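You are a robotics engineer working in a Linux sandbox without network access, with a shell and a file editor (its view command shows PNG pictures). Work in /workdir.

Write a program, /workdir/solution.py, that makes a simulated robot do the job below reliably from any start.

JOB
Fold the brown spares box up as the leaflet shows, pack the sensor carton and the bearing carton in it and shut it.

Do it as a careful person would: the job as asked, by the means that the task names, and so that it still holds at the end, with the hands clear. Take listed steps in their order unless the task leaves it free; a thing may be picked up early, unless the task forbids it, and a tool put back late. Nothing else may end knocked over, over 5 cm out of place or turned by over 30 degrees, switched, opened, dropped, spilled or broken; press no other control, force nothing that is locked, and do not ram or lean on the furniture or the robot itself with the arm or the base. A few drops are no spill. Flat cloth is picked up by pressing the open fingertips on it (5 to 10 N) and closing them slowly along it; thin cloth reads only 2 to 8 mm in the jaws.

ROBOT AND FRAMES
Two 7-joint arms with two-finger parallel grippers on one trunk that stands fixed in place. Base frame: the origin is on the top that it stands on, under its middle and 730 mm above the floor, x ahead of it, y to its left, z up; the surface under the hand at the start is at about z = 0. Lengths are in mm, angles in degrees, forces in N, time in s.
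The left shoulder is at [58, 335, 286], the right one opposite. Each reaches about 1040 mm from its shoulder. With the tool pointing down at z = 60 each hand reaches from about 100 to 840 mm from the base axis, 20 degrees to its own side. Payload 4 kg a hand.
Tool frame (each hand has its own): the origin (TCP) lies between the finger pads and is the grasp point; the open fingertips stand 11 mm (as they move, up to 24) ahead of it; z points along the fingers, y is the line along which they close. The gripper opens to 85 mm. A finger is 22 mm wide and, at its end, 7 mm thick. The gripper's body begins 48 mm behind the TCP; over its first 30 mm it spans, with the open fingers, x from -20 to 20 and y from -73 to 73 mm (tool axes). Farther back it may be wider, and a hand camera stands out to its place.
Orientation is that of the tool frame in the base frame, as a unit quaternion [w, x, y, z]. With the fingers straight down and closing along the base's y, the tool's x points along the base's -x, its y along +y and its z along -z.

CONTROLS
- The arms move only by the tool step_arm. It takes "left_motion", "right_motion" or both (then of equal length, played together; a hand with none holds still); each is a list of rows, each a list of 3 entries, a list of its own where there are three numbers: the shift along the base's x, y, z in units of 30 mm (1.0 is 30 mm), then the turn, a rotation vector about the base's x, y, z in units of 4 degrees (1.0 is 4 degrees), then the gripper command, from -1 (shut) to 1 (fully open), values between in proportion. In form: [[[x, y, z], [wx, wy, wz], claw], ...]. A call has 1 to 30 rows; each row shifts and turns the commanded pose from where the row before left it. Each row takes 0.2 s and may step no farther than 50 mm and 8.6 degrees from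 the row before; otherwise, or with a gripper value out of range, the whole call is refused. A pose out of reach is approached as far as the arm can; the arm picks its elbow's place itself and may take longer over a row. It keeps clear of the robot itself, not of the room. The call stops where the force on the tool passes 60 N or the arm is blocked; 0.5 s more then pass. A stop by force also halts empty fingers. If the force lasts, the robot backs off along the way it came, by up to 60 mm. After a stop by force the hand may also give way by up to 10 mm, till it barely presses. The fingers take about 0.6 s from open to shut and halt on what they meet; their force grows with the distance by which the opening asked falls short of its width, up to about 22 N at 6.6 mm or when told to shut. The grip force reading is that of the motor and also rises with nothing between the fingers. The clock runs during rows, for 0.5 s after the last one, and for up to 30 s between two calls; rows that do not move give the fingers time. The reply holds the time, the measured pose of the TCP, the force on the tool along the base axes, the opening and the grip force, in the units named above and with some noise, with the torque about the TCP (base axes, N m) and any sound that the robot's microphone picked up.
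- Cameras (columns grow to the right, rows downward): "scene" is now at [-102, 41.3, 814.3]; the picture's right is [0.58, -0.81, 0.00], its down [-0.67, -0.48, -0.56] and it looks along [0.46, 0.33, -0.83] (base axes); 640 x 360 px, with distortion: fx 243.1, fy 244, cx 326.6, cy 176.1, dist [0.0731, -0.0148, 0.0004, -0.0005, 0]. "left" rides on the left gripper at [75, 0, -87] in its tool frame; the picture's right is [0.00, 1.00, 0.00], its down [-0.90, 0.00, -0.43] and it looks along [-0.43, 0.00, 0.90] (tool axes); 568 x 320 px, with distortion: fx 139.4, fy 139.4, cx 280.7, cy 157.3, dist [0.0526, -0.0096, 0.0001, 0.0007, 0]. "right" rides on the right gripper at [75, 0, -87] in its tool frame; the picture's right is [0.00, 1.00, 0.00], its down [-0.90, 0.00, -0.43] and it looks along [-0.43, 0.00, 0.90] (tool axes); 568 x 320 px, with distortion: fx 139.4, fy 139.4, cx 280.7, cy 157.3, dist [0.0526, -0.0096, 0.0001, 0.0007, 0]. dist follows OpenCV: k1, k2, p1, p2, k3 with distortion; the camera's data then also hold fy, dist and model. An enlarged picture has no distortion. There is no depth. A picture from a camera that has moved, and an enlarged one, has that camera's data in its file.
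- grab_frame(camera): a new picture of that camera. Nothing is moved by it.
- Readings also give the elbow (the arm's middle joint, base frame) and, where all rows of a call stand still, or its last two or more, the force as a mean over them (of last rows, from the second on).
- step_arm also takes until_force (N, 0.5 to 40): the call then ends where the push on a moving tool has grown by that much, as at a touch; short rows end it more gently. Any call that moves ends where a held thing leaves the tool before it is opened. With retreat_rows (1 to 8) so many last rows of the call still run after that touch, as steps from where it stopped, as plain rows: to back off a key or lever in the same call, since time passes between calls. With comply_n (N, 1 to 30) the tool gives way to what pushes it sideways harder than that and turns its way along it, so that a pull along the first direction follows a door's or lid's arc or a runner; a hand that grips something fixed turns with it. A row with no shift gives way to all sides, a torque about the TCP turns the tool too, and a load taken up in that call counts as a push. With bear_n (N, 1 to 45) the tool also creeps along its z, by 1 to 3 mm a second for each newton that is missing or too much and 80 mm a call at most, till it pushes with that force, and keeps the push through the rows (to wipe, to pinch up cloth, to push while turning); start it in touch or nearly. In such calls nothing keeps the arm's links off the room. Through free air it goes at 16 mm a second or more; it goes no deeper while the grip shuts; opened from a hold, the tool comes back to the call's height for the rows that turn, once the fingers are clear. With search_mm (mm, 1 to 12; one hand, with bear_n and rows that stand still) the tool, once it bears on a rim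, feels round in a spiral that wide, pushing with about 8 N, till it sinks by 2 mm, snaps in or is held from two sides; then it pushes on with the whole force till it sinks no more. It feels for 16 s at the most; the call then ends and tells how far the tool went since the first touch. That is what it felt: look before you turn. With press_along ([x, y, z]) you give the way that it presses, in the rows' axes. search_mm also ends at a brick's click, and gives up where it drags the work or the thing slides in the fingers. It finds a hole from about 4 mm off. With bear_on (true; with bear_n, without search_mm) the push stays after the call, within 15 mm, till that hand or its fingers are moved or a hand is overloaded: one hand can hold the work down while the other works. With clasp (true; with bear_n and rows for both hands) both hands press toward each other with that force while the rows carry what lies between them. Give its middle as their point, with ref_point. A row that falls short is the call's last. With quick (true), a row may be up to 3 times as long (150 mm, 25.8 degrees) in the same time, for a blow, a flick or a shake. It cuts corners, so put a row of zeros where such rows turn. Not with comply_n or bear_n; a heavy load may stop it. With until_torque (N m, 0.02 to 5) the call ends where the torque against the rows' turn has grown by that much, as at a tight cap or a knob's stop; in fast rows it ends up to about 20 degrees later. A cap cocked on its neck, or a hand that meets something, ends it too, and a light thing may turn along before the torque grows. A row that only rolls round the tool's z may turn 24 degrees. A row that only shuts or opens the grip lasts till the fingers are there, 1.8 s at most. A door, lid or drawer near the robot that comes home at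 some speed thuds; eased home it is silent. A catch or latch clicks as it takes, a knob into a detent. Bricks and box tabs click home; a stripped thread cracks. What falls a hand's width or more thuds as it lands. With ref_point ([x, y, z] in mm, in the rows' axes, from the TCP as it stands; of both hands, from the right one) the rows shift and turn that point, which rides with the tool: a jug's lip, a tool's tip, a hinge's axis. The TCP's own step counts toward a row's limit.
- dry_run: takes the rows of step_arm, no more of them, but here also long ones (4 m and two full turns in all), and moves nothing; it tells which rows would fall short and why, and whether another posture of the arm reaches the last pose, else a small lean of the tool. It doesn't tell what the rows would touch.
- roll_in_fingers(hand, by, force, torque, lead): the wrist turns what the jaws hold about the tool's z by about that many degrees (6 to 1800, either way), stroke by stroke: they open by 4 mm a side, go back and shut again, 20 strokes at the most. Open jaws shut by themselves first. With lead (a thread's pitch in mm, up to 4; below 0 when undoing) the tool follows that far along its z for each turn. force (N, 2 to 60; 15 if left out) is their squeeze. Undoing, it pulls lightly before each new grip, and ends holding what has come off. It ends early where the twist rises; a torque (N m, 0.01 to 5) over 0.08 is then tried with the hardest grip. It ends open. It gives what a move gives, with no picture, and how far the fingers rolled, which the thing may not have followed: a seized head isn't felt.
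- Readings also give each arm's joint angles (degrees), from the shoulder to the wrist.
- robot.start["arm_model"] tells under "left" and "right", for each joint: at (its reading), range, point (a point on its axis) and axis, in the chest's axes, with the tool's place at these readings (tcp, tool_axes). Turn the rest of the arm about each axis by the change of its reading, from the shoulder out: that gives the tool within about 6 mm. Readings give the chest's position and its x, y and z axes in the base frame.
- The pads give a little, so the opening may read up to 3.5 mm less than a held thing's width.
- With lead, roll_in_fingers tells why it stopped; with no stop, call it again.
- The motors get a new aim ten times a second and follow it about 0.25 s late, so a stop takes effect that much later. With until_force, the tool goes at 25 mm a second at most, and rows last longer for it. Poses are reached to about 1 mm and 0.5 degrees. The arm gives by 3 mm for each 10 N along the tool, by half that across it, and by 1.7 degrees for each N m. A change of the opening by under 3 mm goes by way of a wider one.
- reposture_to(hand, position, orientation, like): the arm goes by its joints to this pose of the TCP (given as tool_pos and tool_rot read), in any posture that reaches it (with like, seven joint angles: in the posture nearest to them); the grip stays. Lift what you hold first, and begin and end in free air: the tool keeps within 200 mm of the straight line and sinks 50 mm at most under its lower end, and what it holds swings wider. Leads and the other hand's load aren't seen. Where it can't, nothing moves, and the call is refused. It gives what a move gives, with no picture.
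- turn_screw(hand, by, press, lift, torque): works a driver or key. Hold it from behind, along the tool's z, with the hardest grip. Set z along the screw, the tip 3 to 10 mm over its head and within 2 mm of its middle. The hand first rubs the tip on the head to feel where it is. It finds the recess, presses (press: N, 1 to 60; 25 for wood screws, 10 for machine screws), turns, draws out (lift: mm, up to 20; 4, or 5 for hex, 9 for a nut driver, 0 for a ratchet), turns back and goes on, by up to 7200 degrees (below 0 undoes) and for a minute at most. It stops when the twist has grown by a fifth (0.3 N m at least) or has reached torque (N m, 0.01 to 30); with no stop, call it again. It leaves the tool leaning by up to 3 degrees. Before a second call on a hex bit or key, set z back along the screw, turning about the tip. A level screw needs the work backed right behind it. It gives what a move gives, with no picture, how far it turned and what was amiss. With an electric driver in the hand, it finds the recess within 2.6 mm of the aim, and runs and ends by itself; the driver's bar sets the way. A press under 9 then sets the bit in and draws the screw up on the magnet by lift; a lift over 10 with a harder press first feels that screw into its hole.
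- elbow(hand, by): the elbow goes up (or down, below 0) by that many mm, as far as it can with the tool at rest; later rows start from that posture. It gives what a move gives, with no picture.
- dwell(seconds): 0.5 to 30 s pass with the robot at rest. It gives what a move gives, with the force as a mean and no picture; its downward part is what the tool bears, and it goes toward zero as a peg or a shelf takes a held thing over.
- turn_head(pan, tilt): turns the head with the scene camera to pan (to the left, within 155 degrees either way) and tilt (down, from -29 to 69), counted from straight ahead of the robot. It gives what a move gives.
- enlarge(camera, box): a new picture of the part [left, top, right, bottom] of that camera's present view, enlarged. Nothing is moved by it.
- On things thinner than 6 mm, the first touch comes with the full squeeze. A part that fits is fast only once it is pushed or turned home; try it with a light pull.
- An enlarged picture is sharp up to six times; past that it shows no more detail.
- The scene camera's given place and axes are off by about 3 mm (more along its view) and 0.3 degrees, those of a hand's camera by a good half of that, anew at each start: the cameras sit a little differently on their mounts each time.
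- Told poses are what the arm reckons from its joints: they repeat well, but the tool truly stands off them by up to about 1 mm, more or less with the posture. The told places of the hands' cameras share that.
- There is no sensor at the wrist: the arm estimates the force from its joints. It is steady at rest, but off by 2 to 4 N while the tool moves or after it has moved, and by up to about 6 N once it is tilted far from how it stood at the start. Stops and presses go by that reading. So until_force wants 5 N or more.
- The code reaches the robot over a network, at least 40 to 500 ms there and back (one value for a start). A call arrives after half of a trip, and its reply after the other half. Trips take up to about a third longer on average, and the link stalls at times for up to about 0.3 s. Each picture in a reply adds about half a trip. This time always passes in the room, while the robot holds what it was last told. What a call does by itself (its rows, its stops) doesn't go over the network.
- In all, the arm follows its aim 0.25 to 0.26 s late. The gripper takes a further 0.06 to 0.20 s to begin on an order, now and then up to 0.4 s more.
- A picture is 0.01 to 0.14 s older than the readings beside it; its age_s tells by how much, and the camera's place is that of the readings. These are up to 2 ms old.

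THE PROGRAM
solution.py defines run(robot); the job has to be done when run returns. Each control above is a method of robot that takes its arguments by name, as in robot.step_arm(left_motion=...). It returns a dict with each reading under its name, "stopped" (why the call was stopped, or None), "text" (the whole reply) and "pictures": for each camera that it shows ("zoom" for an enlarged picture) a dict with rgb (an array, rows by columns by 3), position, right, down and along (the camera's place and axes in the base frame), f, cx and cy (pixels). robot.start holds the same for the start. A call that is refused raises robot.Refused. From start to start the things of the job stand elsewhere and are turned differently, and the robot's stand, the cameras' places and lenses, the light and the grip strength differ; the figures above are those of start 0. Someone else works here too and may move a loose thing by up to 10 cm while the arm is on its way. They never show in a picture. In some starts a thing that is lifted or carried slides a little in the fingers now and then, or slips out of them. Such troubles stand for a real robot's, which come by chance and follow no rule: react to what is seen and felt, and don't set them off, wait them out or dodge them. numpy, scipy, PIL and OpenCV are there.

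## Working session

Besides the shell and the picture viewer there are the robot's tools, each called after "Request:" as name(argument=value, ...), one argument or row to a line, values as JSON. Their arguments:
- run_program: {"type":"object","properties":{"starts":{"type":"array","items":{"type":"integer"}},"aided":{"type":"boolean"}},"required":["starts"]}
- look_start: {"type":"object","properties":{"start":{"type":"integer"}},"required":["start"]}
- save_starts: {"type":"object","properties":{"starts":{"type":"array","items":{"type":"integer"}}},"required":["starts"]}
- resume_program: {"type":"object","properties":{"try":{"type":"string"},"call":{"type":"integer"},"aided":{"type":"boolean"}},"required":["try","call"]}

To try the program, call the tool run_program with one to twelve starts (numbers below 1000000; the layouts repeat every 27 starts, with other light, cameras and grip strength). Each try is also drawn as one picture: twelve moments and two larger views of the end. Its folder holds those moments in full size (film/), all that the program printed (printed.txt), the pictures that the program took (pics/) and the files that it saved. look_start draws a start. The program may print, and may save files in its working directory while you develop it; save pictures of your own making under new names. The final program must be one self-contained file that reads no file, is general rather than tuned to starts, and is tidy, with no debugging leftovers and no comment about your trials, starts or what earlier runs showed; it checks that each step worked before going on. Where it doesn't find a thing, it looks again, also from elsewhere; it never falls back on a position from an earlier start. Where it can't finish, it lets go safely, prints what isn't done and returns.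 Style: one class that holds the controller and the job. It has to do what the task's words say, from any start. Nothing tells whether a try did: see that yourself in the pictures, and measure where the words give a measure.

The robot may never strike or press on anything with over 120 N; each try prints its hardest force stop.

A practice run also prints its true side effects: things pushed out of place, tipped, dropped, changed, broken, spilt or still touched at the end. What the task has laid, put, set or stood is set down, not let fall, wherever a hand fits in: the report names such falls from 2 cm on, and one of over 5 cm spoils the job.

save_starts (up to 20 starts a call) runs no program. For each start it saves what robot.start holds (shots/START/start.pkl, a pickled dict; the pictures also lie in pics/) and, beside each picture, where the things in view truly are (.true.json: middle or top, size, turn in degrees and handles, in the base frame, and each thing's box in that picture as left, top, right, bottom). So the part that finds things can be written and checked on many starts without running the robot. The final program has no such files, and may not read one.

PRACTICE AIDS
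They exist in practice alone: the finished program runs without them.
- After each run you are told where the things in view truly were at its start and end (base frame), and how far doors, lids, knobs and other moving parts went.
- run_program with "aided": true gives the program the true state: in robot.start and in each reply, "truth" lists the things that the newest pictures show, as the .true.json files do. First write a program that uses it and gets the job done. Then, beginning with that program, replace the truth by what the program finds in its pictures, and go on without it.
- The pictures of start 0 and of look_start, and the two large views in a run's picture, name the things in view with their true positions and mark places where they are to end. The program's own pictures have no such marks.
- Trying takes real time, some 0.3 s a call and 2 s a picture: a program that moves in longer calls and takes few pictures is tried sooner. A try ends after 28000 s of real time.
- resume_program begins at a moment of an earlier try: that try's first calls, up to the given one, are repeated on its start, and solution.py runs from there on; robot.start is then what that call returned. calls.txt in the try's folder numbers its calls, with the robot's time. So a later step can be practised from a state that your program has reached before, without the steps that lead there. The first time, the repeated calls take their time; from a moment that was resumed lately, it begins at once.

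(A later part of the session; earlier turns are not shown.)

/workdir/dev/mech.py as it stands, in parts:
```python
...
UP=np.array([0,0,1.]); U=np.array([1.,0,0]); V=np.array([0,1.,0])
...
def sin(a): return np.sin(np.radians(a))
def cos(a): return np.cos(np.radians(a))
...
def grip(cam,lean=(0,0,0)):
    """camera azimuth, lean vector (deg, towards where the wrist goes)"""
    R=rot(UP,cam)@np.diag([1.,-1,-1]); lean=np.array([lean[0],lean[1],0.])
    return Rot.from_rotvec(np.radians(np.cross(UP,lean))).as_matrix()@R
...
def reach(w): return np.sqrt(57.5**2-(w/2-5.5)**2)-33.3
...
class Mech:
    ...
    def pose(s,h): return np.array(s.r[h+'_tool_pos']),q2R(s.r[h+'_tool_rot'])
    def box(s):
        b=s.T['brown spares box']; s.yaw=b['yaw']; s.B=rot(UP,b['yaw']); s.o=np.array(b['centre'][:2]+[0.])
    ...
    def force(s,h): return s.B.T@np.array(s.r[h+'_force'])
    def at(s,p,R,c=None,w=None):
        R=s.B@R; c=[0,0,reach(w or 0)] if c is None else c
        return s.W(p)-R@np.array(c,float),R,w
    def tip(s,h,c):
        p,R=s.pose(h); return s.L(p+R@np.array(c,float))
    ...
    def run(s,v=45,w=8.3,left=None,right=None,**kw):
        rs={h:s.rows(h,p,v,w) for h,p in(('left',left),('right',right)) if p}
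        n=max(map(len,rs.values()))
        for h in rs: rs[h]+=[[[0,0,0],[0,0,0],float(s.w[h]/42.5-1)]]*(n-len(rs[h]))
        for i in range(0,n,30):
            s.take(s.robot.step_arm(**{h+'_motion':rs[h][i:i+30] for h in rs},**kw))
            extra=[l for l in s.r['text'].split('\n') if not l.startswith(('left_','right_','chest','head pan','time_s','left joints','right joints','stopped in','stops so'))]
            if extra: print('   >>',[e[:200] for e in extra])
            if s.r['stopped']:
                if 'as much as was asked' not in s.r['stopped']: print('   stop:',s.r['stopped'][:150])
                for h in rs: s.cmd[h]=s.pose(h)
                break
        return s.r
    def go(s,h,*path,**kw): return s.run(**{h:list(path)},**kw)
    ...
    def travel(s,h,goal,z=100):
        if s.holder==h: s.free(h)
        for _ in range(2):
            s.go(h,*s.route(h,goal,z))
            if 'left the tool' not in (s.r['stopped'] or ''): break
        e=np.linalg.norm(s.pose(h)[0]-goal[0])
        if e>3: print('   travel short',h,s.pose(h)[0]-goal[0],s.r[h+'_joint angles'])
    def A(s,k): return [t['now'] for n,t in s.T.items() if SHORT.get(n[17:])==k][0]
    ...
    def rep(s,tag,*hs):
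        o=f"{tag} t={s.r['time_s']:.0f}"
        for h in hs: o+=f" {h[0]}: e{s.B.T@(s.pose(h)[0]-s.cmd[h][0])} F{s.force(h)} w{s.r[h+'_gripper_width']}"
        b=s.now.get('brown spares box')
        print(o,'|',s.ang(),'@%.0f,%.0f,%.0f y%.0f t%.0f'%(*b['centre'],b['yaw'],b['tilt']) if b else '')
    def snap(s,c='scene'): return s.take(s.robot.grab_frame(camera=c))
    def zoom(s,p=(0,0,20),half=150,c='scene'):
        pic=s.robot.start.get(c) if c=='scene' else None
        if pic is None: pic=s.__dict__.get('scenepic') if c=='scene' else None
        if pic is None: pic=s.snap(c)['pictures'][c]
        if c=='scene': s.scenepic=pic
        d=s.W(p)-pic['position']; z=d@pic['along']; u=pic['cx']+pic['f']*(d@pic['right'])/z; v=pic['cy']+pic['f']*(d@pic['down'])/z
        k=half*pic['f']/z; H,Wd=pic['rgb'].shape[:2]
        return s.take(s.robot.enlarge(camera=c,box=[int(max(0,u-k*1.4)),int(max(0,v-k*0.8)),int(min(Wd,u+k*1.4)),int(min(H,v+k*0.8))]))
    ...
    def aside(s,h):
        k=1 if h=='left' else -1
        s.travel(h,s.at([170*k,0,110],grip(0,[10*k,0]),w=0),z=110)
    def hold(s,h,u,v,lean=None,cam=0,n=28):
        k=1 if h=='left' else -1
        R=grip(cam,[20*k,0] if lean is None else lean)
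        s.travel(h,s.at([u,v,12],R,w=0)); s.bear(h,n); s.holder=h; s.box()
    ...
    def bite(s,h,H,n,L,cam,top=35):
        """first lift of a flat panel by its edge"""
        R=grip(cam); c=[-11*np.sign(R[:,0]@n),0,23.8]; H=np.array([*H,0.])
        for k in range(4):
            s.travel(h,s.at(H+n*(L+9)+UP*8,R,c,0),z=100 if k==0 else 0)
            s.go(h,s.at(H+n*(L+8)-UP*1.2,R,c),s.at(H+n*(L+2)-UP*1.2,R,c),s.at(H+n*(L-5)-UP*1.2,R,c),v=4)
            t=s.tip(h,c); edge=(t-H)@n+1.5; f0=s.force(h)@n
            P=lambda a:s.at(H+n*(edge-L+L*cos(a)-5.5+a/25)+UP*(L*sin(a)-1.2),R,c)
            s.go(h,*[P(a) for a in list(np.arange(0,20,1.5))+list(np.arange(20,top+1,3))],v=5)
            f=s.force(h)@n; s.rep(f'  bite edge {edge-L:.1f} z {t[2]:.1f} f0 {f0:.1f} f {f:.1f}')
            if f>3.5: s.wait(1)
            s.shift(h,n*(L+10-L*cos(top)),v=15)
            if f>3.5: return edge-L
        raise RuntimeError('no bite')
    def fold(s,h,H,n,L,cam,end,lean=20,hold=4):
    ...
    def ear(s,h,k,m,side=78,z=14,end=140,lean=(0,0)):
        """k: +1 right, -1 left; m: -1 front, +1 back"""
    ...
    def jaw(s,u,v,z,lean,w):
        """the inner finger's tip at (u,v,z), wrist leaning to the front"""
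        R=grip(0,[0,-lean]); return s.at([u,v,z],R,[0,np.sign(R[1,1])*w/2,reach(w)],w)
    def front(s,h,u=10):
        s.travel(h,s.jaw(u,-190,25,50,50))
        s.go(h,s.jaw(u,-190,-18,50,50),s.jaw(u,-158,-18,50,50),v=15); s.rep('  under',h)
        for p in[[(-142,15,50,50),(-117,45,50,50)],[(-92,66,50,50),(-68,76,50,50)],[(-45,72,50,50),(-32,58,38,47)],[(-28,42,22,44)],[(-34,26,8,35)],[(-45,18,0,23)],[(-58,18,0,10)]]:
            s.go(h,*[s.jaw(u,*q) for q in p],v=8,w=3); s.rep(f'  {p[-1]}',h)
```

```bash
cd /workdir; for r in runs/009* runs/010* runs/011* runs/012*; do echo "=== $r"; sed -n '/^def run/,$p' $r/solution.py | cut -c1-200 | head -24; cut -c1-130 $r/printed.txt | grep -v 'stops so' | head -16; done
```

```text
=== runs/009_start11
def run(robot):
    a=Arms(robot); a.box(); B=a.B; W=a.W
    zr=B@np.array([sin(20),0,-cos(20)])
    Rr=frame(zr,B@[-1,0,0])
    Rl=frame([0,0,-1],B@[1,0,0])
    a.run(right=[(W([-40,0,80])-24*zr,Rr,-1)],left=[(W([150,0,120]),Rl,-1)])
    a.go('right',W([-40,0,10])-24*zr)
    a.bear('right',30); a.box(); a.rep('r press')
    z0=24
    RS=lambda:a.T['brown spares box right side']['now']
    I=5
    a.go('left',W([152,0,z0+10]))
    a.go('left',W([152,0,z0+0.0]))
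    a.go('left',W([145-I,0,z0+0.0]),v=2); a.rep('l edge')
    a.run(left=[(W([145-I*(1-th/140)-48*(1-cos(th)),0,z0+48*sin(th)]),None,None) for th in range(5,71,5)],v=5); a.rep('70',['left'])
    a.go('left',W([86.3+11+48*cos(75),0,z0+30]),v=5); a.rep('75',['left'])
    for th in (90,105,120,135,150,165):
        path=[(W([86.3+12.5,0,z0+30]),None,None)]
        if th>90: path+=[(W([86.3+11+30*cos(t)+1.5*sin(t),0,z0+1.5+30*sin(t)-1.5*cos(t)]),None,None) for t in range(90,th+1,5)]
        a.run(left=path,v=5); a.rep(f'push{th}',['left'])
        if th==120: a.take(robot.dwell(seconds=10))
        a.run(left=path[::-1]+[(W([140,0,z0+30]),None,None)],v=10); a.rep('back',[])
        a.take(robot.dwell(seconds=10)); a.rep('dwell',[])
    a.zoom('scene',W([50,0,20]))
r press t=5.2 | l [147.3   1.4 120.7] e[-0.6  0.6  0.7] F[-0.4 -0.2  1.1] | r [-48.2   0.9  28.6] e[0. 0. 0.] F[-6.5  2.3 18.7] | 
l edge t=9.4 | l [143.8  -0.3  25.1] e[ 3.8 -0.3  1.1] F[10.9  0.4  1.3] | r [-47.9   0.9  28.5] e[ 0.3  0.  -0.1] F[-10.7   2.   
70 t=12.8 | l [110.6   0.3  69.5] e[-0.3  0.3  0.4] F[-0.   0.1  1.3] | RS=5 ([321.0, 316.0, 2.0], 85.0, 0)
75 t=14.2 | l [110.    0.5  53.5] e[ 0.3  0.5 -0.5] F[-0.9  0.3  0.9] | RS=5 ([321.0, 317.0, 2.0], 85.0, 0)
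push90 t=15.4 | l [98.6  0.3 54.4] e[-0.2  0.3  0.4] F[-0.6  0.6  0.2] | RS=5 ([321.0, 317.0, 2.0], 85.0, 0)
back t=17.2 | RS=5 ([321.0, 317.0, 2.0], 85.0, 0)
dwell t=27.9 | RS=5 ([321.0, 318.0, 2.0], 85.0, 0)
push105 t=31.1 | l [90.8  0.2 54.8] e[-0.2  0.2 -0.1] F[0.6 1.8 1.3] | RS=5 ([321.0, 318.0, 2.0], 85.0, 0)
back t=33.7 | RS=5 ([321.0, 318.0, 2.0], 85.0, 0)
dwell t=44.3 | RS=5 ([321.0, 318.0, 2.0], 85.0, 0)
push120 t=48.1 | l [82.4  0.6 51.9] e[-1.2  0.6 -0.3] F[ 1.   0.5 -0.9] | RS=5 ([321.0, 319.0, 2.0], 85.0, 0)
back t=62.0 | RS=5 ([322.0, 319.0, 2.0], 85.0, 0)
dwell t=72.6 | RS=5 ([322.0, 319.0, 2.0], 85.0, 0)
push135 t=77.0 | l [75.2  0.6 47.5] e[-1.9  0.6 -0.3] F[-1.4  0.1  1.7] | RS=5 ([322.0, 319.0, 2.0], 85.0, 0)
back t=80.9 | RS=5 ([322.0, 319.0, 2.0], 85.0, 0)
dwell t=91.5 | RS=5 ([322.0, 320.0, 2.0], 85.0, 0)
=== runs/010_start11
def run(robot):
    a=Arms(robot); a.box(); B=a.B; W=a.W
    zr=B@np.array([sin(20),0,-cos(20)])
    Rr=frame(zr,B@[-1,0,0])
    Rl=frame([0,0,-1],B@[1,0,0])
    a.run(right=[(W([-40,0,80])-24*zr,Rr,-1)],left=[(W([150,0,120]),Rl,-1)])
    a.go('right',W([-40,0,10])-24*zr)
    a.bear('right',25); a.box(); a.rep('r press')
    z0=23.5
    RS=lambda:a.T['brown spares box right side']['now']
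    I=5
    for k in range(4):
        t0=RS(); ue=86.3+11+48*cos(t0)+1.5*sin(t0)
        a.go('left',W([ue+7,0,z0+10]))
        a.go('left',W([ue+7,0,z0-0.5]))
        a.go('left',W([ue-I+t0/8,0,z0-0.5]),v=2); a.rep('l edge',['left'])
        t1=25 if t0<6 else 70
        a.run(left=[(W([86.3+11+48*cos(th)+1.5*sin(th)-I*(1-th/100),0,z0-0.5+48*(sin(th)-sin(t0))]),None,None) for th in np.arange(t0+2.5,t1+1,2.5)],v=5); a.rep(f'{t1}',['left'])
        if RS()>60: break
        a.go('left',a.cmd['left'][0]+B@[20,0,0],v=10); a.rep('back',[]); a.box()
    else: return
    a.go('left',W([86.3+11+48*cos(75),0,z0+30]),v=5); a.rep('75',['left'])
    for th in (90,105,120,135,150,165):
        path=[(W([86.3+12.5,0,z0+30]),None,None)]
r press t=5.2 | l [147.6   0.6 120.5] e[-0.4  0.7  0.5] F[-0.1 -0.3  1.1] | r [-48.3  -0.3  28.6] e[0. 0. 0.] F[-6.3  0.5 19.1] | 
l edge t=9.1 | l [143.8   0.5  24. ] e[3.5 0.5 1. ] F[11.2  1.9  2.7] |  ([321.0, 316.0, 2.0], 85.0, 0)
25 t=11.7 | l [137.   -0.1  44.2] e[-0.7 -0.1  0.9] F[ 0.8 -1.4  0.9] |  ([321.0, 316.0, 2.0], 85.0, 0)
back t=12.7 |  ([321.0, 316.0, 2.0], 85.0, 0)
l edge t=16.2 | l [143.9   0.2  23.9] e[3.6 0.2 0.9] F[8.5 0.4 1.4] | RS=1 ([321.0, 316.0, 2.0], 85.0, 0)
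25 t=18.8 | l [139.8   0.1  43.3] e[2.3 0.1 0.1] F[ 7.1  1.6 -2.3] | RS=25 ([321.0, 316.0, 2.0], 85.0, 0)
back t=19.8 | RS=6 ([321.0, 316.0, 2.0], 85.0, 0)
l edge t=23.2 | l [144.    0.3  24. ] e[3.1 0.3 1. ] F[7.  0.6 0.3] | RS=6 ([321.0, 317.0, 2.0], 85.0, 0)
70 t=28.9 | l [115.7   0.2  63.4] e[1.2 0.2 0.9] F[ 4.1 -1.2  2.1] | RS=69 ([321.0, 317.0, 2.0], 85.0, 0)
75 t=30.1 | l [110.5  -0.4  54.9] e[ 0.7 -0.4  1.4] F[ 3.  -0.3  4.4] | RS=76 ([321.0, 317.0, 2.0], 85.0, 0)
push90 t=31.3 | l [99.3 -0.  55.2] e[ 0.5 -0.   1.7] F[3.9 1.5 2.3] | RS=90 ([321.0, 317.0, 2.0], 85.0, 0)
back t=33.1 | RS=44 ([321.0, 317.0, 2.0], 85.0, 0)
dwell t=38.8 | RS=44 ([321.0, 317.0, 2.0], 85.0, 0)
push105 t=42.0 | l [92.2  0.9 54.7] e[1.2 0.9 0.3] F[ 5.   0.7 -0.6] | RS=102 ([321.0, 317.0, 2.0], 85.0, 0)
back t=44.6 | RS=51 ([321.0, 317.0, 2.0], 85.0, 0)
dwell t=50.2 | RS=51 ([321.0, 317.0, 2.0], 85.0, 0)
=== runs/011_start11
def run(robot):
    a=Arms(robot); a.box(); B=a.B; W=a.W
    a.g={'left':-1,'right':-1}
    z0=23.5
    a.rep('start')
    for th,T in ((130,0),(130,0),(130,3),(130,6),(130,12),(130,24),(130,48)):
        path=[(W([86.3+12.5,0,z0+30]),None,None)]
        path+=[(W([86.3+11+30*cos(t)+1.5*sin(t),0,z0+1.5+30*sin(t)-1.5*cos(t)]),None,None) for t in range(90,th+1,10)]
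        a.run(left=path,v=10); a.rep(f'push{th} {T}',['left'])
        while T>0: a.take(robot.dwell(seconds=min(T,30))); T-=30
        a.run(left=path[::-1]+[(W([140,0,z0+30]),None,None)],v=20); a.rep('back',[])
    a.take(robot.dwell(seconds=30)); a.rep('dwell',[])
    # push it back out
    a.go('left',W([140,0,z0+70])); a.go('left',W([45,0,z0+70])); a.go('left',W([45,0,z0+25]))
    for t in (90,80,70,50):
        a.go('left',W([86.3-12.5+25/np.tan(np.radians(t)),0,z0+25]),v=10); a.rep(f'out{t}',['left'])
        a.go('left',W([45,0,z0+25]),v=20); a.rep('back',[])
start t=38.8 | l [138.1   0.7  54.2] e[0. 0. 0.] F[-1.1 -2.2  0.8] | r [-48.    0.3  28.6] e[0. 0. 0.] F[-6.7  0.5 24.3] | RS=44 (
push130 0 t=41.2 | l [80.7 -0.5 48.9] e[ 1.6 -0.5 -0. ] F[3.3 1.4 3. ] | RS=127 ([321.0, 317.0, 2.0], 85.0, 0)
back t=43.6 | RS=64 ([321.0, 317.0, 2.0], 85.0, 0)
push130 0 t=46.2 | l [80.6 -0.2 49.5] e[ 1.5 -0.2  0.6] F[3.9 0.6 2.7] | RS=127 ([321.0, 317.0, 2.0], 85.0, 0)
back t=48.7 | RS=68 ([321.0, 317.0, 2.0], 85.0, 0)
push130 3 t=51.3 | l [80.5 -0.7 49.4] e[ 1.3 -0.7  0.5] F[3.8 0.7 4.1] | RS=128 ([321.0, 317.0, 2.0], 85.0, 0)
back t=57.3 | RS=74 ([321.0, 317.0, 2.0], 85.0, 0)
push130 6 t=60.0 | l [80.7 -0.5 49.2] e[ 1.6 -0.5  0.3] F[ 2.1 -0.   2.3] | RS=128 ([321.0, 317.0, 2.0], 85.0, 0)
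back t=69.0 | RS=75 ([321.0, 317.0, 2.0], 85.0, 0)
push130 12 t=71.6 | l [80.6 -0.6 49.2] e[ 1.4 -0.6  0.3] F[3.7 0.1 3.3] | RS=128 ([321.0, 318.0, 2.0], 85.0, 0)
back t=86.7 | RS=76 ([321.0, 318.0, 2.0], 85.0, 0)
push130 24 t=89.3 | l [79.8 -0.7 48.8] e[ 0.6 -0.7 -0.1] F[3.7 1.2 2. ] | RS=130 ([321.0, 318.0, 2.0], 85.0, 0)
back t=116.5 | RS=77 ([321.0, 318.0, 2.0], 85.0, 0)
push130 48 t=119.1 | l [80.9 -1.1 49.2] e[ 1.7 -1.1  0.3] F[2.9 0.6 2.2] | RS=128 ([321.0, 318.0, 2.0], 85.0, 0)
back t=170.8 | RS=77 ([321.0, 318.0, 2.0], 85.0, 0)
dwell t=201.4 | RS=77 ([321.0, 318.0, 2.0], 85.0, 0)
=== runs/012_start11
def run(robot):
    a=Arms(robot); a.box(); B=a.B; W=a.W
    zr=B@np.array([sin(20),0,-cos(20)])
    Rr=frame(zr,B@[-1,0,0])
    Rl=frame([0,0,-1],B@[1,0,0])
    a.run(right=[(W([-40,0,80])-24*zr,Rr,-1)],left=[(W([150,0,120]),Rl,-1)])
    a.go('right',W([-40,0,10])-24*zr)
    a.bear('right',25); a.box(); a.rep('r press')
    RS=lambda:a.T['brown spares box right side']['now']
    def trial(name,R,c,g,I,dz=-1):
        c=np.array(c,float)
        P=lambda u,z:W([u,0,z])-R@c
        a.go('left',P(142,15),R,g)
        a.go('left',P(142,dz),v=8)
        a.go('left',P(134.3-I,dz),v=4)
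        p0=a.L(a.pose('left')[0]+R@c); print(name,'start',p0,np.round(B.T@a.r['left_force'],1),RS())
        for th in (3,6,9,12,16):
            a.go('left',P(86.3+48*cos(th)-I,dz+48*sin(th)),v=5)
            p=a.L(a.pose('left')[0]+R@c)
            print('   ',th,'ang',RS(),'h %.1f d %.1f'%(p[2]-48*sin(RS()),p[0]-86.3-48*cos(RS())),np.round(B.T@a.r['left_force'],1))
            if th>3 and RS()<th/3: break
        a.go('left',P(150,15),v=10); a.box()
        if RS()>1:
            a.run(left=[(P(150,25),None,None),(P(122,25),None,None),(P(122,2),None,None),(P(122,15),None,None),(P(142,15),None,None)],v=12)
r press t=5.2 | l [147.6   0.6 120.5] e[-0.4  0.7  0.5] F[-0.1 -0.3  1.1] | r [-48.3  -0.3  28.6] e[0. 0. 0.] F[-6.3  0.5 19.1] | 
A5 start [132.7   0.9  -0.1] [11.6  0.8  3.9] -0.0
    3 ang 1.9 h -0.1 d -1.7 [12.  -0.2  0.7]
    6 ang 4.7 h -0.1 d -1.6 [11.2  0.2 -0.3]
    9 ang 7.4 h -0.4 d -1.7 [10.4 -0.1 -0.8]
    12 ang 11.2 h -0.2 d -1.5 [10.7  0.5 -1.7]
    16 ang 14.5 h -0.3 d -1.5 [12.1 -0.3 -1.3]
A3 start [133.    0.2  -0.1] [5.6 0.6 2.4] 0.0
    3 ang 1.7 h -0.2 d -1.3 [ 4.8 -0.3 -0.8]
    6 ang 4.3 h -0.2 d -1.2 [ 4.6  0.1 -1.5]
    9 ang 7.4 h -0.2 d -1.4 [ 4.1  0.4 -1.8]
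    12 ang 10.1 h 0.4 d -1.3 [ 4.7  2.2 -1.3]
    16 ang 11.8 h 1.4 d -1.6 [ 5.4  1.7 -0.4]
B4 start [131.6  -0.3  -0.1] [ 6.2 -1.4  2.5] 0.0
    3 ang 2.2 h -0.2 d -2.9 [ 6.3 -1.2 -0.7]
    6 ang 5.0 h -0.2 d -2.9 [ 6.1 -1.  -1.8]
```

```bash
cd /workdir; ls runs/007_start11/pics | grep png; cut -c1-130 runs/012_start11/printed.txt | tail -n +14 | head -40; sed -n '/^def run/,$p' runs/012_start11/solution.py | tail -n +25; cat runs/014_start11/calls.txt | tr '\n' ' '
```

```text
000_left.png
000_right.png
000_scene.png
002_right.png
003_right.png
004_zoom.png
008_right.png
009_right.png
010_zoom.png
013_right.png
014_right.png
015_zoom.png
016_scene.png
077_scene.png
078_zoom.png
B4 start [131.6  -0.3  -0.1] [ 6.2 -1.4  2.5] 0.0
    3 ang 2.2 h -0.2 d -2.9 [ 6.3 -1.2 -0.7]
    6 ang 5.0 h -0.2 d -2.9 [ 6.1 -1.  -1.8]
    9 ang 8.0 h -0.4 d -3.0 [ 5.8 -0.7 -1.8]
    12 ang 10.5 h -0.3 d -2.9 [ 6.1  0.3 -2.5]
    16 ang 14.3 h -0.5 d -3.2 [ 7.7 -0.1 -2.7]
C4 start [132.3  -0.3  -0. ] [ 7.1 -0.3  0.9] 0.0
    3 ang 2.6 h -0.2 d -2.2 [ 8.2  0.8 -0.5]
    6 ang 5.5 h -0.3 d -2.3 [ 7.5  0.8 -0.9]
    9 ang 8.9 h -0.2 d -2.3 [ 7.3 -0.9 -1.4]
    12 ang 11.5 h -0.3 d -2.4 [ 7.5 -0.5 -1.9]
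    16 ang 15.8 h -0.3 d -2.3 [ 6.5  1.  -1.9]
    trial('A5',Rl,[-11,0,23.8],-1,5)
    trial('A3',Rl,[-11,0,23.8],-1,2.5)
    R=frame([0,0,-1],B@[0,-1,0]); sy=np.sign((R.T@(B@[-1,0,0]))[1])
    trial('B4',R,[0,7.5*sy,23.8],-1,4)
    R=rot(B@[0,1,0],4)@R
    trial('C4',R,[0,-42.5*sy,11],1,4,-0.5)
1 2.4 s step_arm 2 3.6 s step_arm 3 5.8 s step_arm 4 6.9 s step_arm 5 7.0 s grab_frame 6 7.2 s enlarge 7 11.3 s step_arm 8 12.5 s step_arm 9 15.9 s step_arm 10 17.9 s step_arm 11 22.6 s step_arm 12 24.2 s dwell 13 25.2 s step_arm 14 26.4 s step_arm 15 31.2 s step_arm 16 35.8 s dwell 17 38.0 s step_arm 18 38.1 s grab_frame 19 39.0 s step_arm 20 41.4 s step_arm 21 43.2 s step_arm 22 44.5 s step_arm 23 46.6 s step_arm 24 48.6 s step_arm 25 53.4 s step_arm 26 54.5 s step_arm 27 55.3 s step_arm 28 57.3 s step_arm 29 62.1 s step_arm 30 63.1 s step_arm 31 63.9 s step_arm 32 65.9 s step_arm 33 70.7 s step_arm 34 71.8 s step_arm 35 72.8 s step_arm 36 74.8 s step_arm 37 80.2 s step_arm 38 81.2 s step_arm 
```

```bash
cd /workdir; cat > dev/tail.py <<'E'
def run(robot):
    s=Mech(robot); s.snap(); s.box(); h='right'; n=-U; H=np.array([-86.3,0,0]); L=48
    def trial(name,R,c,w,I,dz,v0=0):
        P=lambda r,z:s.at(H+n*r+UP*z+V*v0,R,c,w)
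        s.travel(h,P(L+8,15),z=0); s.cmd[h]=s.pose(h)
        s.go(h,P(L+8,dz),v=8); s.go(h,P(L-I,dz),v=4)
        t=s.tip(h,c)-H; o=f"{name}: d{t@n-L:.1f} z{t[2]:.1f} F{s.force(h)} |"
        for th in (2,4,7,10,14):
            s.go(h,P(L*cos(th)-I,dz+L*sin(th)),v=1.3); t=s.tip(h,c)-H; a=s.A('LS')
            o+=f" {a:.1f}/{t[2]-L*sin(a):.1f}/{t@n-L*cos(a):.1f}/{s.force(h)@n:.0f}"
            if th>4 and a<th/4: break
        print(o); s.go(h,P(L+8,15),v=10)
        if s.A('LS')>0.6: s.go(h,P(L+8,25),P(L-12,25),P(L-12,1),P(L-12,15),P(L+8,15),v=12)
        s.box()
    R=grip(0)
    trial('x+ I5 z-1.2',R,[11,0,23.8],0,5,-1.2)
    trial('x+ I5 z-3',R,[11,0,23.8],0,5,-3)
    trial('x+ I8 z-2',R,[11,0,23.8],0,8,-2)
    trial('x+ in3',grip(0,[3,0]),[11,0,23.8],0,5,-1.5)
    trial('x+ out3',grip(0,[-3,0]),[11,0,23.8],0,5,-0.5)
    trial('corner',grip(30),[11*1,6,23.8] if (grip(30)@[0,1,0])[0]>0 else [11,-6,23.8],0,5,-1.5)
    R=grip(90); sy=np.sign(R[0,1])
    trial('outer',R,[0,6*sy,23.8],0,4,-1.5)
    trial('outer',R,[0,6*sy,23.8],0,6,-1.5)
    for I,l in((4,4),(6,4),(4,8),(4,4),(4,15)):
        trial(f'pad I{I} l{l}',grip(90,[-l,0]),[0,-sy*25,reach(50)],50,I,-1,v0=-10) if l>4 else trial(f'pad85 I{I} l{l}',grip(90,[-l,0]),[0,-sy*42.5,reach(85)],85,I,-1,v0=-10)
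E
cat dev/mech.py dev/tail.py > solution.py
```

```text
(no output)
```

Request:
resume_program(
  try="014_start11",
  call=23,
  aided=true,
)

```text
start 11: the program ran to its end; ended at 177 s after 115 calls; force stops 0; side effects: spares is still touched; picture: runs/015_start11/film.png
truly, at the start (base frame, mm): brown spares box middle [320.0, 314.0, 2.0], turned 85.0 degrees; sensor carton middle [229.0, 518.0, 10.0], turned 53.0 degrees; brown spares box inside top [319.0, 315.0, 3.0], turned 85.0 degrees; bearing carton middle [396.0, 543.0, 10.0], turned 164.0 degrees; brown spares box left front ear middle [402.0, 197.0, 2.0], turned to -0.0 degrees (shut 90.0, open 0.0); brown spares box left side middle [310.0, 205.0, 2.0], turned to 0.0 degrees (shut 90.0, open 0.0); brown spares box right side middle [330.0, 424.0, 2.0], turned to 0.0 degrees (shut 90.0, open 0.0); brown spares box left back ear middle [221.0, 213.0, 2.0], turned to 0.0 degrees (shut 90.0, open 0.0); brown spares box right front ear middle [422.0, 416.0, 2.0], turned to -0.0 degrees (shut 90.0, open 0.0); brown spares box right back ear middle [241.0, 432.0, 2.0], turned to 0.0 degrees (shut 90.0, open 0.0); brown spares box front wall middle [410.0, 306.0, 2.0], turned to -0.0 degrees (shut 90.0, open 0.0); brown spares box wall top middle [437.0, 304.0, 2.0], turned to -0.0 degrees (shut 90.0, open 0.0); brown spares box inner wall middle [463.0, 301.0, 2.0], turned to -0.0 degrees (shut 90.0, open 0.0); orange t-shirt middle [265.0, -202.0, 13.0], its own corners (two of the hem, then the upper outer ends) [[434.0, -37.0, 16.0], [442.0, -377.0, 8.0], [223.0, -330.0, 1.0], [125.0, -14.0, 5.0]], the middle of its top edge [162.0, -294.0, 2.0], 55% lying open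; brown spares box left lid wing middle [134.0, 232.0, 2.0], turned to 0.0 degrees (shut 90.0, open 0.0); brown spares box back wall middle [230.0, 323.0, 2.0], turned to -0.0 degrees (shut 90.0, open 0.0)
truly, at the end (base frame, mm): brown spares box middle [363.0, 274.0, 1.0], turned 84.0 degrees; sensor carton middle [229.0, 518.0, 10.0], turned 53.0 degrees; brown spares box inside top [361.0, 274.0, 3.0], turned 84.0 degrees; bearing carton middle [396.0, 543.0, 10.0], turned 164.0 degrees; brown spares box left side middle [351.0, 164.0, 2.0], turned to 0.6 degrees (shut 90.0, open 0.0); brown spares box right side middle [373.0, 365.0, 24.0], turned to 76.4 degrees (shut 90.0, open 0.0); brown spares box left front ear middle [443.0, 154.0, 2.0], turned to 0.1 degrees (shut 90.0, open 0.0); brown spares box front wall middle [453.0, 264.0, 2.0], turned to 0.0 degrees (shut 90.0, open 0.0); brown spares box back wall middle [273.0, 284.0, 2.0], turned to 0.1 degrees (shut 90.0, open 0.0); brown spares box left back ear middle [262.0, 175.0, 2.0], turned to 0.4 degrees (shut 90.0, open 0.0); brown spares box right back ear middle [284.0, 375.0, 24.0], turned to -0.1 degrees (shut 90.0, open 0.0); brown spares box right front ear middle [465.0, 355.0, 24.0], turned to 0.0 degrees (shut 90.0, open 0.0); brown spares box wall top middle [480.0, 261.0, 2.0], turned to -0.0 degrees (shut 90.0, open 0.0); brown spares box inner wall middle [506.0, 258.0, 2.0], turned to -0.0 degrees (shut 90.0, open 0.0); brown spares box lid middle [189.0, 293.0, 2.0], turned to -0.1 degrees (shut 90.0, open 0.0); brown spares box right lid wing middle [197.0, 393.0, 2.0], turned to 0.0 degrees (shut 90.0, open 0.0)
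truly, parts that move: brown spares box left front ear turns from 90 (shut) to 0 (open) degrees: -0 at the start, -0 to 0.1 on the way, 0.1 at the end; brown spares box left side turns from 90 (shut) to 0 (open) degrees: 0 at the start, 0 to 8.6 on the way, 0.6 at the end; brown spares box right side turns from 90 (shut) to 0 (open) degrees: 0 at the start, 0 to 76.5 on the way, 76.4 at the end; brown spares box left back ear turns from 90 (shut) to 0 (open) degrees: 0 at the start, 0 to 0.4 on the way, 0.4 at the end; brown spares box right front ear turns from 90 (shut) to 0 (open) degrees: -0 at the start, -0 to -0 on the way, 0 at the end; brown spares box right back ear turns from 90 (shut) to 0 (open) degrees: 0 at the start, -0.1 to 0 on the way, -0.1 at the end; brown spares box front wall turns from 90 (shut) to 0 (open) degrees: -0 at the start, -0 to -0 on the way, 0 at the end; brown spares box wall top turns from 90 (shut) to 0 (open) degrees: -0 at the start, -0 to -0 on the way, -0 at the end
x+ I5 z-1.2: d-1.0 z0.1 F[-11.4   1.    7.9] | 0.1/0.0/-1.1/9 0.1/0.1/-1.2/9 2.2/0.0/-1.2/8 4.5/0.1/-1.3/7 7.6/0.0/-1.5/7
x+ I5 z-3: d-0.4 z0.1 F[-8.2  0.   8.5] | 0.5/-0.4/-0.3/9 0.6/-0.5/-0.4/7 1.5/-0.5/-0.5/7
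x+ I8 z-2: d-0.7 z0.2 F[-13.6   2.9  10.6] | 0.2/0.0/-0.7/13 0.3/-0.1/-0.8/12 0.4/-0.0/-1.0/10
x+ in3: d-0.9 z0.2 F[-8.6  1.   6.4] | 0.0/0.1/-0.8/7 0.1/0.1/-0.8/7 2.3/0.0/-0.8/5 4.9/0.0/-1.0/8 7.8/-0.1/-1.0/8
x+ out3: d-0.9 z1.3 F[-6.4  0.4  6.6] | 0.1/1.2/-0.9/6 0.2/1.2/-0.9/5 2.2/1.0/-1.3/4 4.2/1.1/-1.4/5 8.6/1.0/-1.4/5
corner: d-1.7 z-0.0 F[-7.   0.9  6.8] | 0.3/-0.3/-1.7/6 0.4/-0.3/-1.9/5 1.6/-0.2/-1.8/3
outer: d-1.5 z0.2 F[-6.4 -0.1  6.1] | 0.0/0.2/-1.6/5 0.1/0.2/-1.5/4 2.4/-0.1/-1.6/4 4.8/-0.1/-1.7/4 7.3/0.6/-1.6/3
outer: d-1.4 z-0.0 F[-7.7  0.4  6.4] | 0.3/-0.3/-1.5/7 0.3/-0.2/-1.6/6 2.0/-0.4/-1.7/5 5.3/-0.3/-1.8/4 8.3/-0.2/-2.2/5
pad85 I4 l4: d-0.9 z0.5 F[-6.1 -0.2  4.1] | 0.0/0.4/-0.9/6 0.1/0.4/-0.9/5 2.4/0.3/-0.8/5 5.0/0.2/-1.1/4 8.1/0.3/-1.0/5
pad85 I6 l4: d-0.9 z0.4 F[-7.9  0.9  5.9] | 0.1/0.4/-0.8/8 0.2/0.4/-0.9/8 2.5/0.5/-0.9/7 5.1/0.0/-1.2/7 8.4/-0.0/-1.3/7
pad I4 l8: d-1.7 z0.5 F[-4.6  0.9  7. ] | 0.1/0.5/-1.5/4 0.1/0.6/-1.5/4 2.0/0.7/-1.3/5 4.2/0.8/-1.2/4 7.8/0.6/-1.8/5
pad85 I4 l4: d-1.2 z0.4 F[-5.9  0.6  4.9] | 0.2/0.3/-1.2/5 0.3/0.3/-1.2/5 3.0/0.3/-1.0/4 5.5/0.2/-1.2/4 8.3/0.2/-1.2/4
pad I4 l15: d-1.4 z1.7 F[-4.   0.5  5. ] | 0.0/1.7/-1.4/4 0.1/1.6/-1.5/3 1.8/1.3/-1.7/4 4.5/1.5/-1.7/3 0.6/9.8/-4.9/-1
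```

```bash
cd /workdir; python3 - <<'E'
s=open('dev/mech.py').read()
s=s.replace("s.at(H+n*(L-5)-UP*1.2,R,c),v=4)","s.at(H+n*(L-7-k)-UP*1.2,R,c),v=4)")
s=s.replace("edge-L+L*cos(a)-5.5+a/25","edge-L+L*cos(a)-8.5-k+a/12")
open('dev/mech.py','w').write(s)
E
cat > dev/tail.py <<'E'
def run(robot):
    s=Mech(robot); s.snap(); s.box(); s.holder='left'
    s.fold('right',(-86.3,0),-U,48,0,135)
    s.ear('right',-1,-1)
    s.aside('left'); s.hold('right',-35,40,lean=[-15,15],cam=90); s.rep('held','right')
    s.ear('left',1,-1)
    s.zoom()
    s.front('left')
    s.zoom()
E
cat dev/mech.py dev/tail.py > solution.py
```

```text
(no output)
```

Request:
resume_program(
  try="014_start11",
  call=23,
  aided=true,
)

```text
start 11: the program ran to its end; ended at 122 s after 34 calls; force stops 0; side effects: spares is still touched; picture: runs/016_start11/film.png
truly, at the start (base frame, mm): brown spares box middle [320.0, 314.0, 2.0], turned 85.0 degrees; sensor carton middle [229.0, 518.0, 10.0], turned 53.0 degrees; brown spares box inside top [319.0, 315.0, 3.0], turned 85.0 degrees; bearing carton middle [396.0, 543.0, 10.0], turned 164.0 degrees; brown spares box left front ear middle [402.0, 197.0, 2.0], turned to -0.0 degrees (shut 90.0, open 0.0); brown spares box left side middle [310.0, 205.0, 2.0], turned to 0.0 degrees (shut 90.0, open 0.0); brown spares box right side middle [330.0, 424.0, 2.0], turned to 0.0 degrees (shut 90.0, open 0.0); brown spares box left back ear middle [221.0, 213.0, 2.0], turned to 0.0 degrees (shut 90.0, open 0.0); brown spares box right front ear middle [422.0, 416.0, 2.0], turned to -0.0 degrees (shut 90.0, open 0.0); brown spares box right back ear middle [241.0, 432.0, 2.0], turned to 0.0 degrees (shut 90.0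, open 0.0); brown spares box front wall middle [410.0, 306.0, 2.0], turned to -0.0 degrees (shut 90.0, open 0.0); brown spares box wall top middle [437.0, 304.0, 2.0], turned to -0.0 degrees (shut 90.0, open 0.0); brown spares box inner wall middle [463.0, 301.0, 2.0], turned to -0.0 degrees (shut 90.0, open 0.0); orange t-shirt middle [265.0, -202.0, 13.0], its own corners (two of the hem, then the upper outer ends) [[434.0, -37.0, 16.0], [442.0, -377.0, 8.0], [223.0, -330.0, 1.0], [125.0, -14.0, 5.0]], the middle of its top edge [162.0, -294.0, 2.0], 55% lying open; brown spares box left lid wing middle [134.0, 232.0, 2.0], turned to 0.0 degrees (shut 90.0, open 0.0); brown spares box back wall middle [230.0, 323.0, 2.0], turned to -0.0 degrees (shut 90.0, open 0.0)
truly, at the end (base frame, mm): brown spares box middle [362.0, 279.0, 1.0], turned 83.0 degrees; sensor carton middle [229.0, 518.0, 10.0], turned 53.0 degrees; brown spares box inside top [361.0, 280.0, 3.0], turned 83.0 degrees; bearing carton middle [396.0, 543.0, 10.0], turned 164.0 degrees; brown spares box left side middle [351.0, 187.0, 24.0], turned to 73.2 degrees (shut 90.0, open 0.0); brown spares box left back ear middle [262.0, 198.0, 24.0], turned to 0.1 degrees (shut 90.0, open 0.0); brown spares box back wall middle [273.0, 290.0, 1.0], turned to 0.2 degrees (shut 90.0, open 0.0); brown spares box right front ear middle [439.0, 336.0, 32.0], turned to 76.8 degrees (shut 90.0, open 0.0); brown spares box left front ear middle [423.0, 206.0, 32.0], turned to 79.0 degrees (shut 90.0, open 0.0); brown spares box right side middle [373.0, 372.0, 24.0], turned to 73.8 degrees (shut 90.0, open 0.0); brown spares box front wall middle [452.0, 269.0, 2.0], turned to -0.0 degrees (shut 90.0, open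 0.0); brown spares box lid middle [188.0, 301.0, 2.0], turned to -0.1 degrees (shut 90.0, open 0.0); brown spares box right back ear middle [284.0, 383.0, 24.0], turned to -0.1 degrees (shut 90.0, open 0.0); brown spares box wall top middle [479.0, 265.0, 2.0], turned to -0.0 degrees (shut 90.0, open 0.0); brown spares box left lid wing middle [173.0, 202.0, 2.0], turned to 0.0 degrees (shut 90.0, open 0.0); brown spares box inner wall middle [505.0, 262.0, 2.0], turned to -0.0 degrees (shut 90.0, open 0.0)
truly, parts that move: brown spares box left front ear turns from 90 (shut) to 0 (open) degrees: -0 at the start, -0 to 137.9 on the way, 79 at the end; brown spares box left side turns from 90 (shut) to 0 (open) degrees: 0 at the start, 0 to 131.5 on the way, 73.2 at the end; brown spares box right side turns from 90 (shut) to 0 (open) degrees: 0 at the start, 0 to 76.5 on the way, 73.8 at the end; brown spares box left back ear turns from 90 (shut) to 0 (open) degrees: 0 at the start, 0 to 0.3 on the way, 0.1 at the end; brown spares box right front ear turns from 90 (shut) to 0 (open) degrees: -0 at the start, -0 to 134.7 on the way, 76.8 at the end; brown spares box right back ear turns from 90 (shut) to 0 (open) degrees: 0 at the start, -0.1 to 0 on the way, -0.1 at the end; brown spares box front wall turns from 90 (shut) to 0 (open) degrees: -0 at the start, -0 to -0 on the way, -0 at the end; brown spares box wall top turns from 90 (shut) to 0 (open) degrees: -0 at the start, -0 to -0 on the way, -0 at the end
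  bite edge 0.5 z 0.1 f0 12.2 f 8.7 t=55 | RS=76 LS=30 @362,273,1 y84 t0
  over t=64 r: e[0.7 0.9 2.3] F[-2.1  0.1  2.5] w0.0 | RS=76 LS=131 @363,273,1 y84 t0
  set t=71 | RS=76 LS=76 @363,273,1 y84 t0
  swept t=77 r: e[0.5 1.2 0.4] F[ 0.9 -1.5  0.7] w0.0 | RS=76 LS=74 LFE=138 @360,276,1 y83 t0
  set t=84 | RS=76 LS=73 LFE=79 @361,275,1 y83 t0
held t=92 r: e[0. 0. 0.] F[-3.8  1.3 17.2] w0.0 | RS=76 LS=73 LFE=79 @361,276,2 y83 t0
  swept t=97 l: e[ 0.5 -0.1  0.5] F[-0.2 -2.7 -0.1] w0.0 | RS=76 LS=73 RFE=135 LFE=79 @362,278,1 y83 t0
  set t=104 | RS=74 LS=73 RFE=77 LFE=79 @362,279,1 y83 t0
   >> ['left hand out of reach, approached as far as the arm can: row 7 (row 7: joint 6 at its end (1 is at the shoulder); short by 5.0 mm and 2.0 degrees)']
   travel short left [-21.7  14.8  81.3] [7.1, 73.1, 3.5, 30.6, -2.5, 117.6, -88.2]
  under t=109 l: e[11.8 23.  81.8] F[ 1.2 -2.9 -0.6] w49.5 | RS=74 LS=73 RFE=77 LFE=79 @362,279,1 y83 t0
  (-117, 45, 50, 50) t=112 l: e[12.  23.4 81.3] F[-1.3 -2.8 -0.1] w49.5 | RS=74 LS=73 RFE=77 LFE=79 @362,279,1 y83 t0
  (-68, 76, 50, 50) t=114 l: e[11.3 24.3 81.9] F[-0.2 -1.7 -0.1] w49.5 | RS=74 LS=73 RFE=77 LFE=79 @362,279,1 y83 t0
  (-32, 58, 38, 47) t=116 l: e[11.3 24.5 81.6] F[-1.  -2.1  0.2] w47.3 | RS=74 LS=73 RFE=77 LFE=79 @362,279,1 y83 t0
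  (-28, 42, 22, 44) t=118 l: e[10.8 24.4 81.4] F[-0.7 -1.2  1.3] w44.4 | RS=74 LS=73 RFE=77 LFE=79 @362,279,1 y83 t0
  (-34, 26, 8, 35) t=120 l: e[10.9 24.2 81.6] F[0.3 0.9 0.6] w35.2 | RS=74 LS=73 RFE=77 LFE=79 @362,279,1 y83 t0
  (-45, 18, 0, 23) t=121 l: e[11.2 24.4 82. ] F[1.3 0.9 0.8] w23.1 | RS=74 LS=73 RFE=77 LFE=79 @362,279,1 y83 t0
  (-58, 18, 0, 10) t=122 l: e[10.7 23.8 81.2] F[0.1 0.4 1.4] w10.3 | RS=74 LS=73 RFE=77 LFE=79 @362,279,1 y83 t0
```

```bash
cd /workdir; grep -n . runs/016_start11/calls.txt | tail -16 | tr '\n' ' '; python3 - <<'E'
s=open('dev/mech.py').read()
s=s.replace("            if s.r['stopped']:\n                if 'as much","            if 'out of reach' in s.r['text']: raise RuntimeError('reach')\n            if s.r['stopped']:\n                if 'as much")
i=s.index("    def front(s")
s=s[:i]+'''    def front(s,h,u=10):
        s.travel(h,s.jaw(u,-182,25,33,50))
        s.go(h,s.jaw(u,-182,-22,33,50),s.jaw(u,-158,-22,33,50),v=15); s.rep('  under',h)
        for p in[[(-152,5,33,50),(-140,22,33,50)],[(-117,45,36,50)],[(-92,64,42,50),(-68,74,48,50)],[(-45,72,48,50),(-32,58,38,47)],[(-28,42,22,44)],[(-34,26,8,35)],[(-45,18,0,23)],[(-58,18,0,10)]]:
            s.go(h,*[s.jaw(u,*q) for q in p],v=8,w=3); s.rep(f'  {p[-1]}',h)
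'''
open('dev/mech.py','w').write(s)
E
cat > dev/tail.py <<'E'
def run(robot):
    s=Mech(robot); s.snap(); s.box(); s.holder='right'
    s.front('left')
    s.zoom()
E
cat dev/mech.py dev/tail.py > solution.py
```

```text
42:42 93.2 s step_arm 43:43 97.3 s step_arm 44:44 101.9 s dwell 45:45 104.5 s step_arm 46:46 104.6 s grab_frame 47:47 104.8 s enlarge 48:48 107.3 s step_arm 49:49 109.1 s step_arm 50:50 111.7 s step_arm 51:51 114.2 s step_arm 52:52 116.4 s step_arm 53:53 118.2 s step_arm 54:54 119.8 s step_arm 55:55 121.0 s step_arm 56:56 121.9 s step_arm 57:57 122.0 s enlarge 
```

Request:
resume_program(
  try="016_start11",
  call=45,
  aided=true,
)

```text
start 11: the program ran to its end; ended at 124 s after 13 calls; force stops 0; side effects: spares is still touched; spares inner is still touched; spares left side is still touched; picture: runs/017_start11/film.png
truly, at the start (base frame, mm): brown spares box middle [320.0, 314.0, 2.0], turned 85.0 degrees; sensor carton middle [229.0, 518.0, 10.0], turned 53.0 degrees; brown spares box inside top [319.0, 315.0, 3.0], turned 85.0 degrees; bearing carton middle [396.0, 543.0, 10.0], turned 164.0 degrees; brown spares box left front ear middle [402.0, 197.0, 2.0], turned to -0.0 degrees (shut 90.0, open 0.0); brown spares box left side middle [310.0, 205.0, 2.0], turned to 0.0 degrees (shut 90.0, open 0.0); brown spares box right side middle [330.0, 424.0, 2.0], turned to 0.0 degrees (shut 90.0, open 0.0); brown spares box left back ear middle [221.0, 213.0, 2.0], turned to 0.0 degrees (shut 90.0, open 0.0); brown spares box right front ear middle [422.0, 416.0, 2.0], turned to -0.0 degrees (shut 90.0, open 0.0); brown spares box right back ear middle [241.0, 432.0, 2.0], turned to 0.0 degrees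 (shut 90.0, open 0.0); brown spares box front wall middle [410.0, 306.0, 2.0], turned to -0.0 degrees (shut 90.0, open 0.0); brown spares box wall top middle [437.0, 304.0, 2.0], turned to -0.0 degrees (shut 90.0, open 0.0); brown spares box inner wall middle [463.0, 301.0, 2.0], turned to -0.0 degrees (shut 90.0, open 0.0); orange t-shirt middle [265.0, -202.0, 13.0], its own corners (two of the hem, then the upper outer ends) [[434.0, -37.0, 16.0], [442.0, -377.0, 8.0], [223.0, -330.0, 1.0], [125.0, -14.0, 5.0]], the middle of its top edge [162.0, -294.0, 2.0], 55% lying open; brown spares box left lid wing middle [134.0, 232.0, 2.0], turned to 0.0 degrees (shut 90.0, open 0.0); brown spares box back wall middle [230.0, 323.0, 2.0], turned to -0.0 degrees (shut 90.0, open 0.0)
truly, at the end (base frame, mm): brown spares box middle [361.0, 280.0, 1.0], turned 83.0 degrees; sensor carton middle [229.0, 518.0, 10.0], turned 53.0 degrees; brown spares box inside top [360.0, 280.0, 3.0], turned 83.0 degrees; bearing carton middle [396.0, 543.0, 10.0], turned 164.0 degrees; brown spares box wall top middle [427.0, 272.0, 50.0], turned to 70.0 degrees (shut 90.0, open 0.0); brown spares box inner wall middle [401.0, 275.0, 55.0], turned to 13.1 degrees (shut 90.0, open 0.0); brown spares box front wall middle [429.0, 272.0, 25.0], turned to 86.9 degrees (shut 90.0, open 0.0); brown spares box right front ear middle [424.0, 335.0, 28.0], turned to 104.7 degrees (shut 90.0, open 0.0); brown spares box left side middle [351.0, 190.0, 25.0], turned to 80.1 degrees (shut 90.0, open 0.0); brown spares box left back ear middle [262.0, 200.0, 24.0], turned to 0.1 degrees (shut 90.0, open 0.0); brown spares box back wall middle [272.0, 290.0, 2.0], turned to 0.3 degrees (shut 90.0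, open 0.0); brown spares box left front ear middle [405.0, 210.0, 29.0], turned to 113.1 degrees (shut 90.0, open 0.0); brown spares box right side middle [372.0, 369.0, 25.0], turned to 82.7 degrees (shut 90.0, open 0.0); brown spares box lid middle [187.0, 300.0, 2.0], turned to -0.2 degrees (shut 90.0, open 0.0); brown spares box right back ear middle [283.0, 379.0, 25.0], turned to -0.1 degrees (shut 90.0, open 0.0); brown spares box left lid wing middle [173.0, 202.0, 2.0], turned to 0.0 degrees (shut 90.0, open 0.0)
truly, parts that move: brown spares box left front ear turns from 90 (shut) to 0 (open) degrees: -0 at the start, -0 to 137.9 on the way, 113.1 at the end; brown spares box left side turns from 90 (shut) to 0 (open) degrees: 0 at the start, 0 to 131.5 on the way, 80.1 at the end; brown spares box right side turns from 90 (shut) to 0 (open) degrees: 0 at the start, 0 to 82.7 on the way, 82.7 at the end; brown spares box left back ear turns from 90 (shut) to 0 (open) degrees: 0 at the start, 0 to 0.3 on the way, 0.1 at the end; brown spares box right front ear turns from 90 (shut) to 0 (open) degrees: -0 at the start, -0 to 138.1 on the way, 104.7 at the end; brown spares box right back ear turns from 90 (shut) to 0 (open) degrees: 0 at the start, -0.1 to 0 on the way, -0.1 at the end; brown spares box front wall turns from 90 (shut) to 0 (open) degrees: -0 at the start, -0 to 99.7 on the way, 86.9 at the end; brown spares box wall top turns from 90 (shut) to 0 (open) degrees: -0 at the start, -0 to 70 on the way, 70 at the end
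  under t=109 l: e[ 0.9 -4.6  1.9] F[  2.4 -10.9  -0.1] w49.5 | RS=74 LS=73 RFE=77 LFE=79 @362,279,1 y83 t0
  (-140, 22, 33, 50) t=111 l: e[ 0.7 -3.   1.3] F[ 1.2 -7.5  0. ] w51.9 | RS=74 LS=73 RFE=77 LFE=79 FW=14 WT=13 IW=12 @361,280,1 y83 t0
  (-117, 45, 36, 50) t=112 l: e[ 0.7 -2.1  1.5] F[ 0.2 -8.   2.8] w52.4 | RS=74 LS=73 RFE=77 LFE=79 FW=23 WT=32 IW=14 @361,280,1 y83 t0
  (-68, 74, 48, 50) t=115 l: e[ 0.  -0.2  0.6] F[ 1.  -6.1 -1.1] w50.4 | RS=72 LS=72 RFE=84 LFE=84 FW=75 WT=27 IW=5 @361,280,1 y83 t0
  (-32, 58, 38, 47) t=117 l: e[-0.1 -1.5  2.6] F[-1.  -5.3  5.5] w48.4 | RS=71 LS=71 RFE=123 LFE=122 FW=98 WT=46 IW=10 @361,280,1 y83 t0
  (-28, 42, 22, 44) t=119 l: e[ 0.   0.5 11.6] F[-0.3  1.6 28.7] w48.4 | RS=73 LS=73 RFE=135 LFE=134 FW=100 WT=56 IW=11 @361,280,1 y83 t0
  (-34, 26, 8, 35) t=121 l: e[-0.2 -1.2 26. ] F[ 1.9  5.  59.3] w39.6 | RS=75 LS=75 RFE=138 LFE=137 FW=100 WT=59 IW=11 @361,280,1 y83 t0
   stop: stopped in row 3 (left hand): the held thing left the tool; the commanded pose is now the measured one
  (-45, 18, 0, 23) t=122 l: e[0. 0. 0.] F[-0.6 -1.8  5.6] w31.2 | RS=82 LS=80 RFE=112 LFE=118 FW=93 WT=64 IW=10 @361,280,1 y83 t0
  (-58, 18, 0, 10) t=123 l: e[-0.4  2.5 12.6] F[-1.5  7.5 35.9] w30.8 | RS=82 LS=80 RFE=106 LFE=114 FW=88 WT=69 IW=13 @361,280,1 y83 t0
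```

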